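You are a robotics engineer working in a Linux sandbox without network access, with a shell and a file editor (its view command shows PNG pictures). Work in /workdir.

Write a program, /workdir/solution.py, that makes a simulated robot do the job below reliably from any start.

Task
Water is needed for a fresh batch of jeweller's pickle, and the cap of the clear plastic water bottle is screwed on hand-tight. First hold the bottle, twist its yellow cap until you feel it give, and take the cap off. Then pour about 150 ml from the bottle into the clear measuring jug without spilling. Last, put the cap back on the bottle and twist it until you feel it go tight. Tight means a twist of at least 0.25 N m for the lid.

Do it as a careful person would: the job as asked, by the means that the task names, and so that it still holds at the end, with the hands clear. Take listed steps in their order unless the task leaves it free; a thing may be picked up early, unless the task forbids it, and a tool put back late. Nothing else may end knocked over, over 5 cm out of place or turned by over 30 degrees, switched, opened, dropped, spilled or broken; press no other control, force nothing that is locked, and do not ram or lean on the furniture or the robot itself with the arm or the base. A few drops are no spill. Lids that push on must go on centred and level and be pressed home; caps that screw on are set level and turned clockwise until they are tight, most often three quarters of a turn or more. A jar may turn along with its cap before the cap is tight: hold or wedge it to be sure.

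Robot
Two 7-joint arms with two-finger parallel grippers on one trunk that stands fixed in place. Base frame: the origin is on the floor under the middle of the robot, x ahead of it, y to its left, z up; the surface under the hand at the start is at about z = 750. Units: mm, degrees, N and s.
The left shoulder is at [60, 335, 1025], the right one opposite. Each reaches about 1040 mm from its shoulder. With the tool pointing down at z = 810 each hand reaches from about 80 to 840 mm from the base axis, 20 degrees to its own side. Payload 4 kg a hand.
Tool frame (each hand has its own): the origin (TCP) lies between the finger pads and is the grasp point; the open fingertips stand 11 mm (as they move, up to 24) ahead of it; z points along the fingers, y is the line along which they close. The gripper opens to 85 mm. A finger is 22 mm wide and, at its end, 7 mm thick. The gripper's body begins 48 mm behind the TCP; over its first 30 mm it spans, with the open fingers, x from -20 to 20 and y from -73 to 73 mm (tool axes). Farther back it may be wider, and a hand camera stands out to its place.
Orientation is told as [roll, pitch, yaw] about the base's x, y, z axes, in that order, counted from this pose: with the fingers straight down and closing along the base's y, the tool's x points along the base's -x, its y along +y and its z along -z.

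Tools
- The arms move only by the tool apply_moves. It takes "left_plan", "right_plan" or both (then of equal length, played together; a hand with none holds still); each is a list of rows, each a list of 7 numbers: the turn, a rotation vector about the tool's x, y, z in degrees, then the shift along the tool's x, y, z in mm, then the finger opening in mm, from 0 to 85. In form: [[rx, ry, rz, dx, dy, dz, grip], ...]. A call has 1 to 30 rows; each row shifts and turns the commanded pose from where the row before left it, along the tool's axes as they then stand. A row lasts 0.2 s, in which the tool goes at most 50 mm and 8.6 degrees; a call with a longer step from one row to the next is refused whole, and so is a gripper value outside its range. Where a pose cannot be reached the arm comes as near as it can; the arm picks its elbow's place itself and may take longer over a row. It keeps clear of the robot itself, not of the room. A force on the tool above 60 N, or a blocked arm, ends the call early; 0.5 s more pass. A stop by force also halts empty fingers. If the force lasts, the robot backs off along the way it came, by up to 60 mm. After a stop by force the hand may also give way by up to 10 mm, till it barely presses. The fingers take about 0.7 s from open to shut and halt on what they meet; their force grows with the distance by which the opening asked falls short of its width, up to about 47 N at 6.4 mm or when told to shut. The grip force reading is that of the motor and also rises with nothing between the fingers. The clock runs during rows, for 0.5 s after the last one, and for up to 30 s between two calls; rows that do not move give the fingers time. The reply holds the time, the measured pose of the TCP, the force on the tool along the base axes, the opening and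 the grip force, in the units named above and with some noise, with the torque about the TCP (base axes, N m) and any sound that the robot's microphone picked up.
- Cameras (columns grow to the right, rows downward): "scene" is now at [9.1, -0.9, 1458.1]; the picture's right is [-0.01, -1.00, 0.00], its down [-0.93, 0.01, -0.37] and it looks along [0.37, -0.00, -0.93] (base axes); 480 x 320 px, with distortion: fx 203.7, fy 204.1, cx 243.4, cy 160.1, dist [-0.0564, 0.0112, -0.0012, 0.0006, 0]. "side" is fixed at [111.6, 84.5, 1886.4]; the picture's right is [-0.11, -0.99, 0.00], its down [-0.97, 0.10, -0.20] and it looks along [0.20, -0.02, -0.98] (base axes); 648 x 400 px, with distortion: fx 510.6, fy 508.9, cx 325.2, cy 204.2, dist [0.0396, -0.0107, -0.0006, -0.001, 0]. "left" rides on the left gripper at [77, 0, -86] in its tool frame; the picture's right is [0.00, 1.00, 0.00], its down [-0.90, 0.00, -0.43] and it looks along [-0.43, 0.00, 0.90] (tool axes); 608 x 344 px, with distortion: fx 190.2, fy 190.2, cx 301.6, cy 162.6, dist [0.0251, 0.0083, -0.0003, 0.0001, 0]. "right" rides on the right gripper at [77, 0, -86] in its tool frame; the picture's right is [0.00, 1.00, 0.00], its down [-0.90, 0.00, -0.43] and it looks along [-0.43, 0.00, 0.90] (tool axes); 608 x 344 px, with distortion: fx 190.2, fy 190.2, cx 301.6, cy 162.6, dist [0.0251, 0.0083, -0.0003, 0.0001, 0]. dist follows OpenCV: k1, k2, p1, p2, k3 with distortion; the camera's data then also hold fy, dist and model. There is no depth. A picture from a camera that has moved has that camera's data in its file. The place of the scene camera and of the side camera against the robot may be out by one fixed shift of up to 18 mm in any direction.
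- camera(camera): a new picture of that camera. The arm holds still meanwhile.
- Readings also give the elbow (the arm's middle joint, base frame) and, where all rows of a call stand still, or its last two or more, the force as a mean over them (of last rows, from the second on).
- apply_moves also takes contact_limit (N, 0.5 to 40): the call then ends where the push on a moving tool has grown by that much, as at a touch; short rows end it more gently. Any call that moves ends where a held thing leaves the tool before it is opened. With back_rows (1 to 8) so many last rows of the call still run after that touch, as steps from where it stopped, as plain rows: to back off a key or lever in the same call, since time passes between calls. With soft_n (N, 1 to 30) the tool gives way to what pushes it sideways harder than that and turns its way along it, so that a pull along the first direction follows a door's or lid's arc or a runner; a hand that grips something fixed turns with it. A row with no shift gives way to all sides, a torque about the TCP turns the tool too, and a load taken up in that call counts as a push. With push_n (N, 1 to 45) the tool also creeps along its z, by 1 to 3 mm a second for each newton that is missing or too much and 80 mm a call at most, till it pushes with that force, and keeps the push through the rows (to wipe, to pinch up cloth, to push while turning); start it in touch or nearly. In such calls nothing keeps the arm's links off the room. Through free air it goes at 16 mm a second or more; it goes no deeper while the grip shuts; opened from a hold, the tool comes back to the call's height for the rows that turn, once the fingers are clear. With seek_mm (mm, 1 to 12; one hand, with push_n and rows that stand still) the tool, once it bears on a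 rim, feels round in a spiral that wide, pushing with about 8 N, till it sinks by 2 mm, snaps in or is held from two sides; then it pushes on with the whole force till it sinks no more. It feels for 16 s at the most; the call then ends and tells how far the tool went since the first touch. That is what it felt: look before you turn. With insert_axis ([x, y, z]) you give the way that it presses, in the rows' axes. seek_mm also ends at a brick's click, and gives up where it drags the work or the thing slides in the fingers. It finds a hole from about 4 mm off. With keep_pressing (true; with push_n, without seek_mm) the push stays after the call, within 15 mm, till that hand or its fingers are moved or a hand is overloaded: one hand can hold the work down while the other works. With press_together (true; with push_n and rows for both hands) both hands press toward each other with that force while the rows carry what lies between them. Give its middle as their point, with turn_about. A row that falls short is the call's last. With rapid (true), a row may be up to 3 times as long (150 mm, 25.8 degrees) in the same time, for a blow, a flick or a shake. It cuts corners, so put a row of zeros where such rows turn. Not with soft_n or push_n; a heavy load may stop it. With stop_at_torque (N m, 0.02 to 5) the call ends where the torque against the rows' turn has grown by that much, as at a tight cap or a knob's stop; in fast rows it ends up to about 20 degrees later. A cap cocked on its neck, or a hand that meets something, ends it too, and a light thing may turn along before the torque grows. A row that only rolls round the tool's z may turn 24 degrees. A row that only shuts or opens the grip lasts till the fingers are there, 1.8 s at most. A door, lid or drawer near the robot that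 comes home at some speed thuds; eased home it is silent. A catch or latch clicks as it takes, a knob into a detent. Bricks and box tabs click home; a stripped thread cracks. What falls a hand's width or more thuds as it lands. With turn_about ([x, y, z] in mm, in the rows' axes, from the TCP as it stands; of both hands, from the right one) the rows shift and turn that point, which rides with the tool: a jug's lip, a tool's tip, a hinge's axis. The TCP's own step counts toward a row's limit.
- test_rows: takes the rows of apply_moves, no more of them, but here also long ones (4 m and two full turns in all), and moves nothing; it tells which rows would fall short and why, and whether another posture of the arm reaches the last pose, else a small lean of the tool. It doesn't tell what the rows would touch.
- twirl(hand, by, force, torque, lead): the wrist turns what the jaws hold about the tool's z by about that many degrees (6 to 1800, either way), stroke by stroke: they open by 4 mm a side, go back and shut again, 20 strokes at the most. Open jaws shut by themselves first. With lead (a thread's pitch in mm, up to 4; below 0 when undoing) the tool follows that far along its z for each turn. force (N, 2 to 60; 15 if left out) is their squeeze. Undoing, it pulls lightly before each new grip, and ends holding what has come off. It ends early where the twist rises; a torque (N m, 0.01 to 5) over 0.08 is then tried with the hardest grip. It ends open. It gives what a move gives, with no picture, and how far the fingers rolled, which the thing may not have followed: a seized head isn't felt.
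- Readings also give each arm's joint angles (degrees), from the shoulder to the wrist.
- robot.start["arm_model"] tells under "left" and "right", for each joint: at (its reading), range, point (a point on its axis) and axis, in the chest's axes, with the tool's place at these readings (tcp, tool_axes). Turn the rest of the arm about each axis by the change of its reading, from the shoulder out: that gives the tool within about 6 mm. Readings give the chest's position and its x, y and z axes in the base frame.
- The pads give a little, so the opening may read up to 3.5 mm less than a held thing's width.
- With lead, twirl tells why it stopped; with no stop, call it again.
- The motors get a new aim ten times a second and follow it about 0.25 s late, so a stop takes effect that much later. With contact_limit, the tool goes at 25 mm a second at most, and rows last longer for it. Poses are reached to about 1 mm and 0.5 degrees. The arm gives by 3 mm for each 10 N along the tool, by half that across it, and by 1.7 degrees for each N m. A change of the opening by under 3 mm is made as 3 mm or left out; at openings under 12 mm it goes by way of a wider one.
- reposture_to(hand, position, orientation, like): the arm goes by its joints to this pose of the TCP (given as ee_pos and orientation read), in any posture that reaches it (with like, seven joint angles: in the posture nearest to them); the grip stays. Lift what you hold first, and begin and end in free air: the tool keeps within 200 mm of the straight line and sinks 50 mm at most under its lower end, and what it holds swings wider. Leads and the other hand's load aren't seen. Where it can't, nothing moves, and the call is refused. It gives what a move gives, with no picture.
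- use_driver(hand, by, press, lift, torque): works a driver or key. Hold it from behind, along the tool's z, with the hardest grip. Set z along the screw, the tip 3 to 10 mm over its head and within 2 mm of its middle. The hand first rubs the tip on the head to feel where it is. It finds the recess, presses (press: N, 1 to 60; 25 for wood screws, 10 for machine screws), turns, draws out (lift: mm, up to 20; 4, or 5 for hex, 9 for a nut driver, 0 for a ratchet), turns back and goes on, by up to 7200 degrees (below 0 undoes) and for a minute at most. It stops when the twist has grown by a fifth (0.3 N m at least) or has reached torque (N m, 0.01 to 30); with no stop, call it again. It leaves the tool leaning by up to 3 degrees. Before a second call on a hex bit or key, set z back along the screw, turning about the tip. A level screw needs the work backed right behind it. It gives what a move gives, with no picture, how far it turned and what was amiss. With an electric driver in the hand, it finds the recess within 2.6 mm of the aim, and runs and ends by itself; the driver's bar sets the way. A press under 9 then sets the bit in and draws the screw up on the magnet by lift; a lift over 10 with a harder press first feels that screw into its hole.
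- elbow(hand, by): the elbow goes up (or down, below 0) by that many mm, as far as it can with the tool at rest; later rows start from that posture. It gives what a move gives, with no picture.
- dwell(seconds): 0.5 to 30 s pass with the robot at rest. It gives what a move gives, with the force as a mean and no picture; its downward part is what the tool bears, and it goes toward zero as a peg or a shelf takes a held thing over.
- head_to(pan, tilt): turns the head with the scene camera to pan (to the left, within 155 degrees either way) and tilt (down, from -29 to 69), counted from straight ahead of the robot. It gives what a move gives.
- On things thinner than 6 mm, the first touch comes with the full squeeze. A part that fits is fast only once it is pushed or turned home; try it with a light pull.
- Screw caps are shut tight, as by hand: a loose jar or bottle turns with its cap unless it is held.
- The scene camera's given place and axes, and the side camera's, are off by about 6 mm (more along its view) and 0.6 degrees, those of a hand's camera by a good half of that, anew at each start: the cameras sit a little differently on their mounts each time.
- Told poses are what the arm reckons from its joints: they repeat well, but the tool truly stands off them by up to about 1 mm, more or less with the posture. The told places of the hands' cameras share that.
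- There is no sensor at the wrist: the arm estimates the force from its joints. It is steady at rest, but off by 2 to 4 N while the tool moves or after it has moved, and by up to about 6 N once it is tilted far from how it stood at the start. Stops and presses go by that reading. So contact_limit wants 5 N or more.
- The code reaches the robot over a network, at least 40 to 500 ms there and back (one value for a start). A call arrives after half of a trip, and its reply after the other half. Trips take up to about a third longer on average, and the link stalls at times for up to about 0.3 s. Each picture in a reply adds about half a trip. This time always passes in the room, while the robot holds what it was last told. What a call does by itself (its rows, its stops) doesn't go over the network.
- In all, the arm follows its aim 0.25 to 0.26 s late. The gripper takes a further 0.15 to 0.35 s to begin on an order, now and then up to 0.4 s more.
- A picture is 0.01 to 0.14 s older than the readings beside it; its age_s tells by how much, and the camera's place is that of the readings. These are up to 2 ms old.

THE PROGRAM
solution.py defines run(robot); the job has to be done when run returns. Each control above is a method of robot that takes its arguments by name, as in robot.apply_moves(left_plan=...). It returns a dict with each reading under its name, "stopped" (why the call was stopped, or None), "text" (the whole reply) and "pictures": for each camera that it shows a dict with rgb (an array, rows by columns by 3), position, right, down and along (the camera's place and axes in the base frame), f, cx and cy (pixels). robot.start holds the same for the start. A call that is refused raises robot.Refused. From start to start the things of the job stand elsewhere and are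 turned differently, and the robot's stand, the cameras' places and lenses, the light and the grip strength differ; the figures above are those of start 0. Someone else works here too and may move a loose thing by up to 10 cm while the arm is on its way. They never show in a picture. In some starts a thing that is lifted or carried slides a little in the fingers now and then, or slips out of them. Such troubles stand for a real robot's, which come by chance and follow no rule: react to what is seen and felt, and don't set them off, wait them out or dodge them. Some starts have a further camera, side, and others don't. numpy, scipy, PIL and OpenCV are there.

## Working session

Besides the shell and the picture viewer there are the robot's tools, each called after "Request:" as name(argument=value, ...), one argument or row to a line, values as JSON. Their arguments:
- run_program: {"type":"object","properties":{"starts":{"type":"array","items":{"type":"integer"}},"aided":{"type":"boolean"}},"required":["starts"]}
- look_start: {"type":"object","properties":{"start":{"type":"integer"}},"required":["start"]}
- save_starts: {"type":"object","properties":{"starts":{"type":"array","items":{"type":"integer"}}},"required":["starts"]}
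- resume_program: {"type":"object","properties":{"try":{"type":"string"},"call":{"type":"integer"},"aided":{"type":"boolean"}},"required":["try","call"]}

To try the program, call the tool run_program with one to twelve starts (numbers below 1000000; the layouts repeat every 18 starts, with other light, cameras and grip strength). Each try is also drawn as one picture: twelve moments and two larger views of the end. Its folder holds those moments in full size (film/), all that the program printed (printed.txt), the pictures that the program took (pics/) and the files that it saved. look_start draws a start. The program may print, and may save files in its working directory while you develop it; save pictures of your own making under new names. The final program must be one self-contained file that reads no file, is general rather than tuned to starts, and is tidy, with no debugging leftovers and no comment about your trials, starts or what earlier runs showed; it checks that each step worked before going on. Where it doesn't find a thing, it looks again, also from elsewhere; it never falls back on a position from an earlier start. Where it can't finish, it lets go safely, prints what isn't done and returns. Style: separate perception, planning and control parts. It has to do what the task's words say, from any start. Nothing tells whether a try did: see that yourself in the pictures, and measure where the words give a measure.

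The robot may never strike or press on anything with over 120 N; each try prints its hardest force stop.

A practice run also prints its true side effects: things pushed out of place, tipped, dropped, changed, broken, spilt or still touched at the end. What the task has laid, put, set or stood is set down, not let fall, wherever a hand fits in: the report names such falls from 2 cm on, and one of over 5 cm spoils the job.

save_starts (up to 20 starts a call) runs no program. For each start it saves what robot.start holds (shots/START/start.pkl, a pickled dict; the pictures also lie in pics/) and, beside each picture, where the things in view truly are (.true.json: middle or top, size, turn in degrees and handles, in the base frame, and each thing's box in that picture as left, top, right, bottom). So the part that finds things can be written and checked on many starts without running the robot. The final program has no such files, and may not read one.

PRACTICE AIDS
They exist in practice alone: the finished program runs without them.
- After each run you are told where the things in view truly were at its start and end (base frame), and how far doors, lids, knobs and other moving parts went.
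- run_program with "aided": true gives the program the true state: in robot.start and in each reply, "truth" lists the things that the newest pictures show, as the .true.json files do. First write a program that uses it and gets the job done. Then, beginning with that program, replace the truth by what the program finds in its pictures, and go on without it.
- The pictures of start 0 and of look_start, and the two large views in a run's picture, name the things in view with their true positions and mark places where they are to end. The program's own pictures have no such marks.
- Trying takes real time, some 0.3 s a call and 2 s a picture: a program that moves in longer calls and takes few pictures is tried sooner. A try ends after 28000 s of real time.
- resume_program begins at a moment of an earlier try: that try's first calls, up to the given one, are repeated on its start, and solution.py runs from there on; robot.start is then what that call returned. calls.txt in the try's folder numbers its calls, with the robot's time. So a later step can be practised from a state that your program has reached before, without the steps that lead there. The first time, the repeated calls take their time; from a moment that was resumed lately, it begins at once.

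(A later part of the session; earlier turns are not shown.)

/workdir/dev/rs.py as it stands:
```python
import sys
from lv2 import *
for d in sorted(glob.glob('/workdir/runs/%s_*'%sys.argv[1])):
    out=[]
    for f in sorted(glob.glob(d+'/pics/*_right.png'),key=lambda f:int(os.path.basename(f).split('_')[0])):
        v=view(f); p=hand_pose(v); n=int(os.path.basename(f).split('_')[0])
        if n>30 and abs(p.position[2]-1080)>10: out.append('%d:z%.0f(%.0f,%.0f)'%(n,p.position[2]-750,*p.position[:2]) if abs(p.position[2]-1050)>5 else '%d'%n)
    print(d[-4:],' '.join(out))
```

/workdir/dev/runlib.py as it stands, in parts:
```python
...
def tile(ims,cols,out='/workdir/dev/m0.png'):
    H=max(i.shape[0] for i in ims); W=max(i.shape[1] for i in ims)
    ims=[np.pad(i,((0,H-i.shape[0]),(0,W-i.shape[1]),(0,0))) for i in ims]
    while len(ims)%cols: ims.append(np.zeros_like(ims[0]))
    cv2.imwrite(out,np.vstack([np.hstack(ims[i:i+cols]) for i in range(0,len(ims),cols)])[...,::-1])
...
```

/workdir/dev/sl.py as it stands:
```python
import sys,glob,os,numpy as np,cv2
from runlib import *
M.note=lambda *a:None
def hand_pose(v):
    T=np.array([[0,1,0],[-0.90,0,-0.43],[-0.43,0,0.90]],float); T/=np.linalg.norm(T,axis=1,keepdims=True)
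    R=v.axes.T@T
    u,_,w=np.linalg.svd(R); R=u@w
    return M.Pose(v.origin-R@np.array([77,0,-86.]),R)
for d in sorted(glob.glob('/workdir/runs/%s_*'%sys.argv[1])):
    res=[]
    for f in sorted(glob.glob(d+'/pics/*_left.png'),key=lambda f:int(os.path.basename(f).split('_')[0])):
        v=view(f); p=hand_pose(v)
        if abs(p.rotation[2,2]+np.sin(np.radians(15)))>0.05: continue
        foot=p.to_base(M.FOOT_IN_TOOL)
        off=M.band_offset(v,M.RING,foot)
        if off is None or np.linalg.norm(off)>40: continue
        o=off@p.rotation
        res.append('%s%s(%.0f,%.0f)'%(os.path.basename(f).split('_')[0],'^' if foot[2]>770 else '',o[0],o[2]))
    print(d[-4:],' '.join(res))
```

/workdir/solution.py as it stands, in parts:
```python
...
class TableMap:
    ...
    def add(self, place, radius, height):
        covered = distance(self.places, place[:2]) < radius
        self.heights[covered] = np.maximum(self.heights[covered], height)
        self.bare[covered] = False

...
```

```bash
cd /workdir/dev; python3 lev.py 041 2>&1 | awk '{print $1,$2,$3,$4,"...",$(NF-1),$NF, "n="NF-1}'; python3 sl.py 041 2>&1 | python3 -c "
import sys,re
for l in sys.stdin:
    t=l.split(); v=[tuple(map(int,m)) for m in re.findall(r'\((-?\d+),(-?\d+)\)',l)][1:]
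    print(t[0],'max slide',max(abs(a-v[0][0]) for a,b in v))"; python3 rs.py 041 2>&1 | cut -c1-200;  python3 - <<'E'
from lv2 import *
ims=[]
for d in sorted(glob.glob('/workdir/runs/041_*')):
    im=cv2.imread(d+'/film.png')[400:600,970:1270,::-1].copy()
    im=cv2.resize(im,None,fx=1.3,fy=1.3,interpolation=cv2.INTER_CUBIC)
    cv2.putText(im,d[-4:],(300,20),0,0.6,(255,255,0),2); ims.append(im)
tile(ims,4,'/workdir/dev/m2.png')
a=[cv2.imread('/workdir/dev/m%d.png'%i) for i in (0,1)]
cv2.imwrite('/workdir/dev/m3.png',cv2.resize(np.vstack(a),None,fx=0.8,fy=0.8,interpolation=cv2.INTER_AREA))
E
```

```text
1059 26:388(0.05) 72:371(0.05) 82:378(0.04) ... 163:225(0.05) 165:223(0.05) n=18
1061 86:339(0.06) 91:^336(0.06) 96:^341(0.05) ... 148:^182(0.06) 155:192(0.06) n=12
1080 89:362(0.06) 95:^360(0.05) 99:^362(0.06) ... 125:^213(0.05) 131:209(0.06) n=6
1081 87:304(0.05) 92:^304(0.03) 96:^305(0.04) ... 120:^146(0.05) 126:147(0.05) n=6
1083 69:375(0.05) 75:^375(0.05) 79:^374(0.06) ... 105:^219(0.04) 111:222(0.05) n=6
1085 70:298(0.05) 76:^297(0.05) 80:^298(0.05) ... 106:^146(0.05) 112:140(0.05) n=6
1087 24:329(0.06) 69:312(0.05) 75:^312(0.06) ... 147:160(0.06) 149:160(0.06) n=16
1089 84:310(0.07) 89:^312(0.05) 94:^315(0.06) ... 165:158(0.05) 167:158(0.05) n=15
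1091 87:371(0.05) 92:^370(0.05) 96:^371(0.05) ... 122:^221(0.06) 128:219(0.06) n=6
1093 69:314(0.05) 75:^311(0.07) 78:^312(0.07) ... 105:^164(0.06) 111:167(0.06) n=6
1095 24:325(0.04) 69:311(0.04) 75:^311(0.04) ... 105:^153(0.06) 111:157(0.05) n=7
1096 87:290(0.06) 92:^287(0.06) 96:^291(0.06) ... 163:139(0.06) 165:139(0.06) n=15
1059 max slide 11
1061 max slide 5
1080 max slide 0
1081 max slide 1
1083 max slide 1
1085 max slide 1
1087 max slide 9
1089 max slide 10
1091 max slide 1
1093 max slide 1
1095 max slide 1
1096 max slide 12
1059 33 36 59:z231(212,147) 168 170 173 175 182:z23(355,57) 185:z247(201,116)
1061 48 51 74:z231(373,192) 157 160 162 164 171:z24(355,31) 177 179 182 184 186 193:z24(403,-16) 197:z246(373,193)
1080 51 54 77:z230(391,185) 133 136 139 141 148:z23(503,57) 152:z246(391,183)
1081 49 52 75:z231(307,108) 128 131 133 136 143:z24(369,-43) 146:z246(308,107)
1083 33 57:z231(274,74) 114 116 119 121 128:z23(415,-15) 132:z246(274,75)
1085 34 57:z231(296,74) 115 117 120 122 129:z23(357,-74) 133:z246(295,72)
1087 33 56:z231(292,209) 151 154 156 159 166:z23(354,58) 169:z246(292,218)
1089 50 53 75:z231(365,198) 169 172 174 176 183:z23(343,49) 189 191 193 196 203:z23(339,48) 206:z246(366,198)
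1091 49 52 75:z231(422,110) 130 133 135 138 145:z23(411,-50) 148:z246(421,110)
1093 33 57:z230(398,83) 114 116 119 121 128:z23(268,12) 132:z246(399,81)
1095 33 57:z231(213,148) 113 116 118 121 128:z23(364,88) 131:z247(213,145)
1096 49 52 75:z230(385,188) 168 170 173 175 182:z23(505,66) 185:z247(387,188)
```

View /workdir/dev/m3.png

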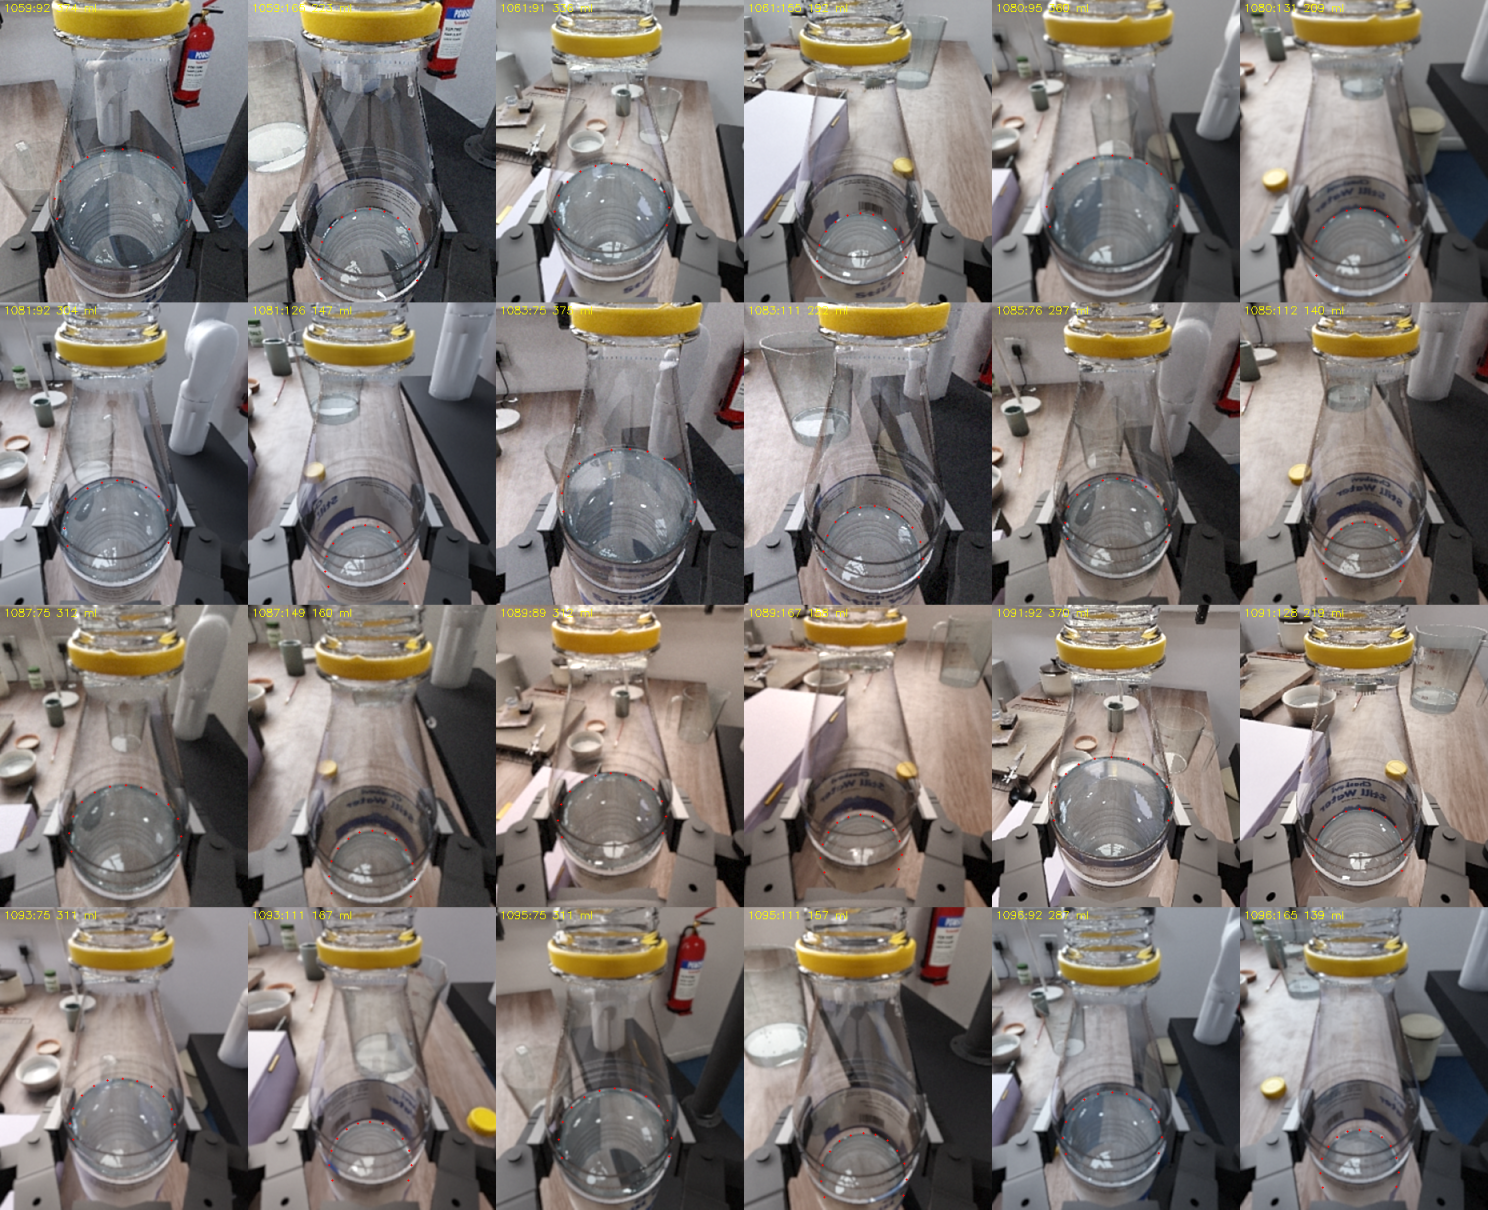

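View /workdir/dev/m2.png

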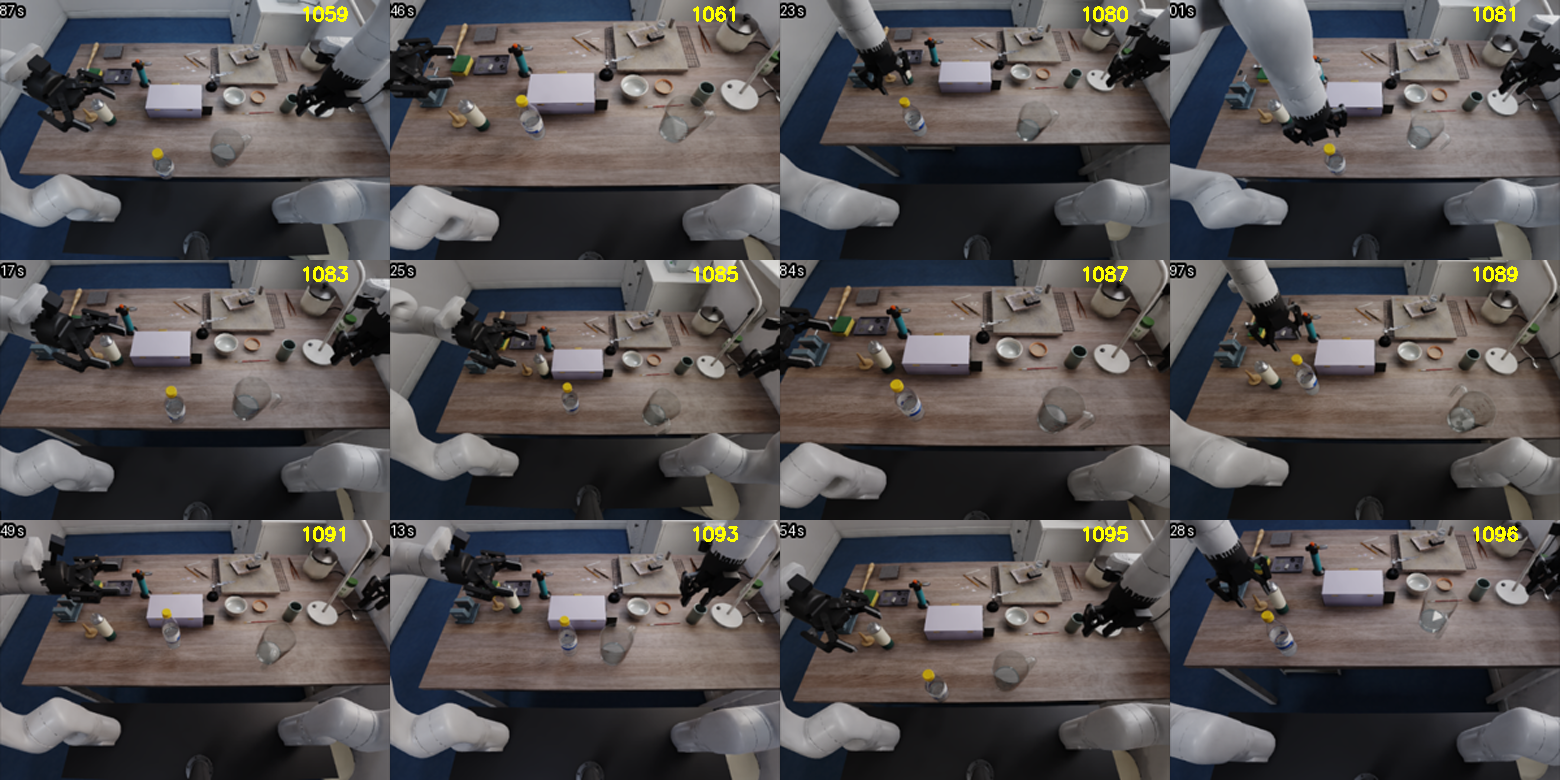

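```bash
cd /workdir; cmp solution.py dev/final_040.py && cmp solution.py runs/041_start1096/solution.py && echo "same as tested"; wc -l solution.py; grep -n -i -E "note\(|truth|open\(|pickle|\.save|imwrite|debug|trial|todo|earlier" solution.py; grep -n "print(" solution.py; python3 - <<'E'
import ast,re
s=open('/workdir/solution.py').read(); t=ast.parse(s)
names=set()
for n in ast.walk(t):
    if isinstance(n,(ast.FunctionDef,ast.ClassDef)): names.add(n.name)
    if isinstance(n,ast.Name) and n.id.isupper(): names.add(n.id)
    if isinstance(n,ast.alias): names.add(n.asname or n.name)
print('unused:',[n for n in names if len(re.findall(r'\b'+n+r'\b',s))<2])
E
```

```text
same as tested
1570 solution.py
1504:        print(f"Poured about {dosing.poured:.0f} ml.")
1521:                        print(f"The cap went tight after {turned:.0f} degrees.")
1556:        print(f"Not done: {what} ({trouble})")
unused: []
```

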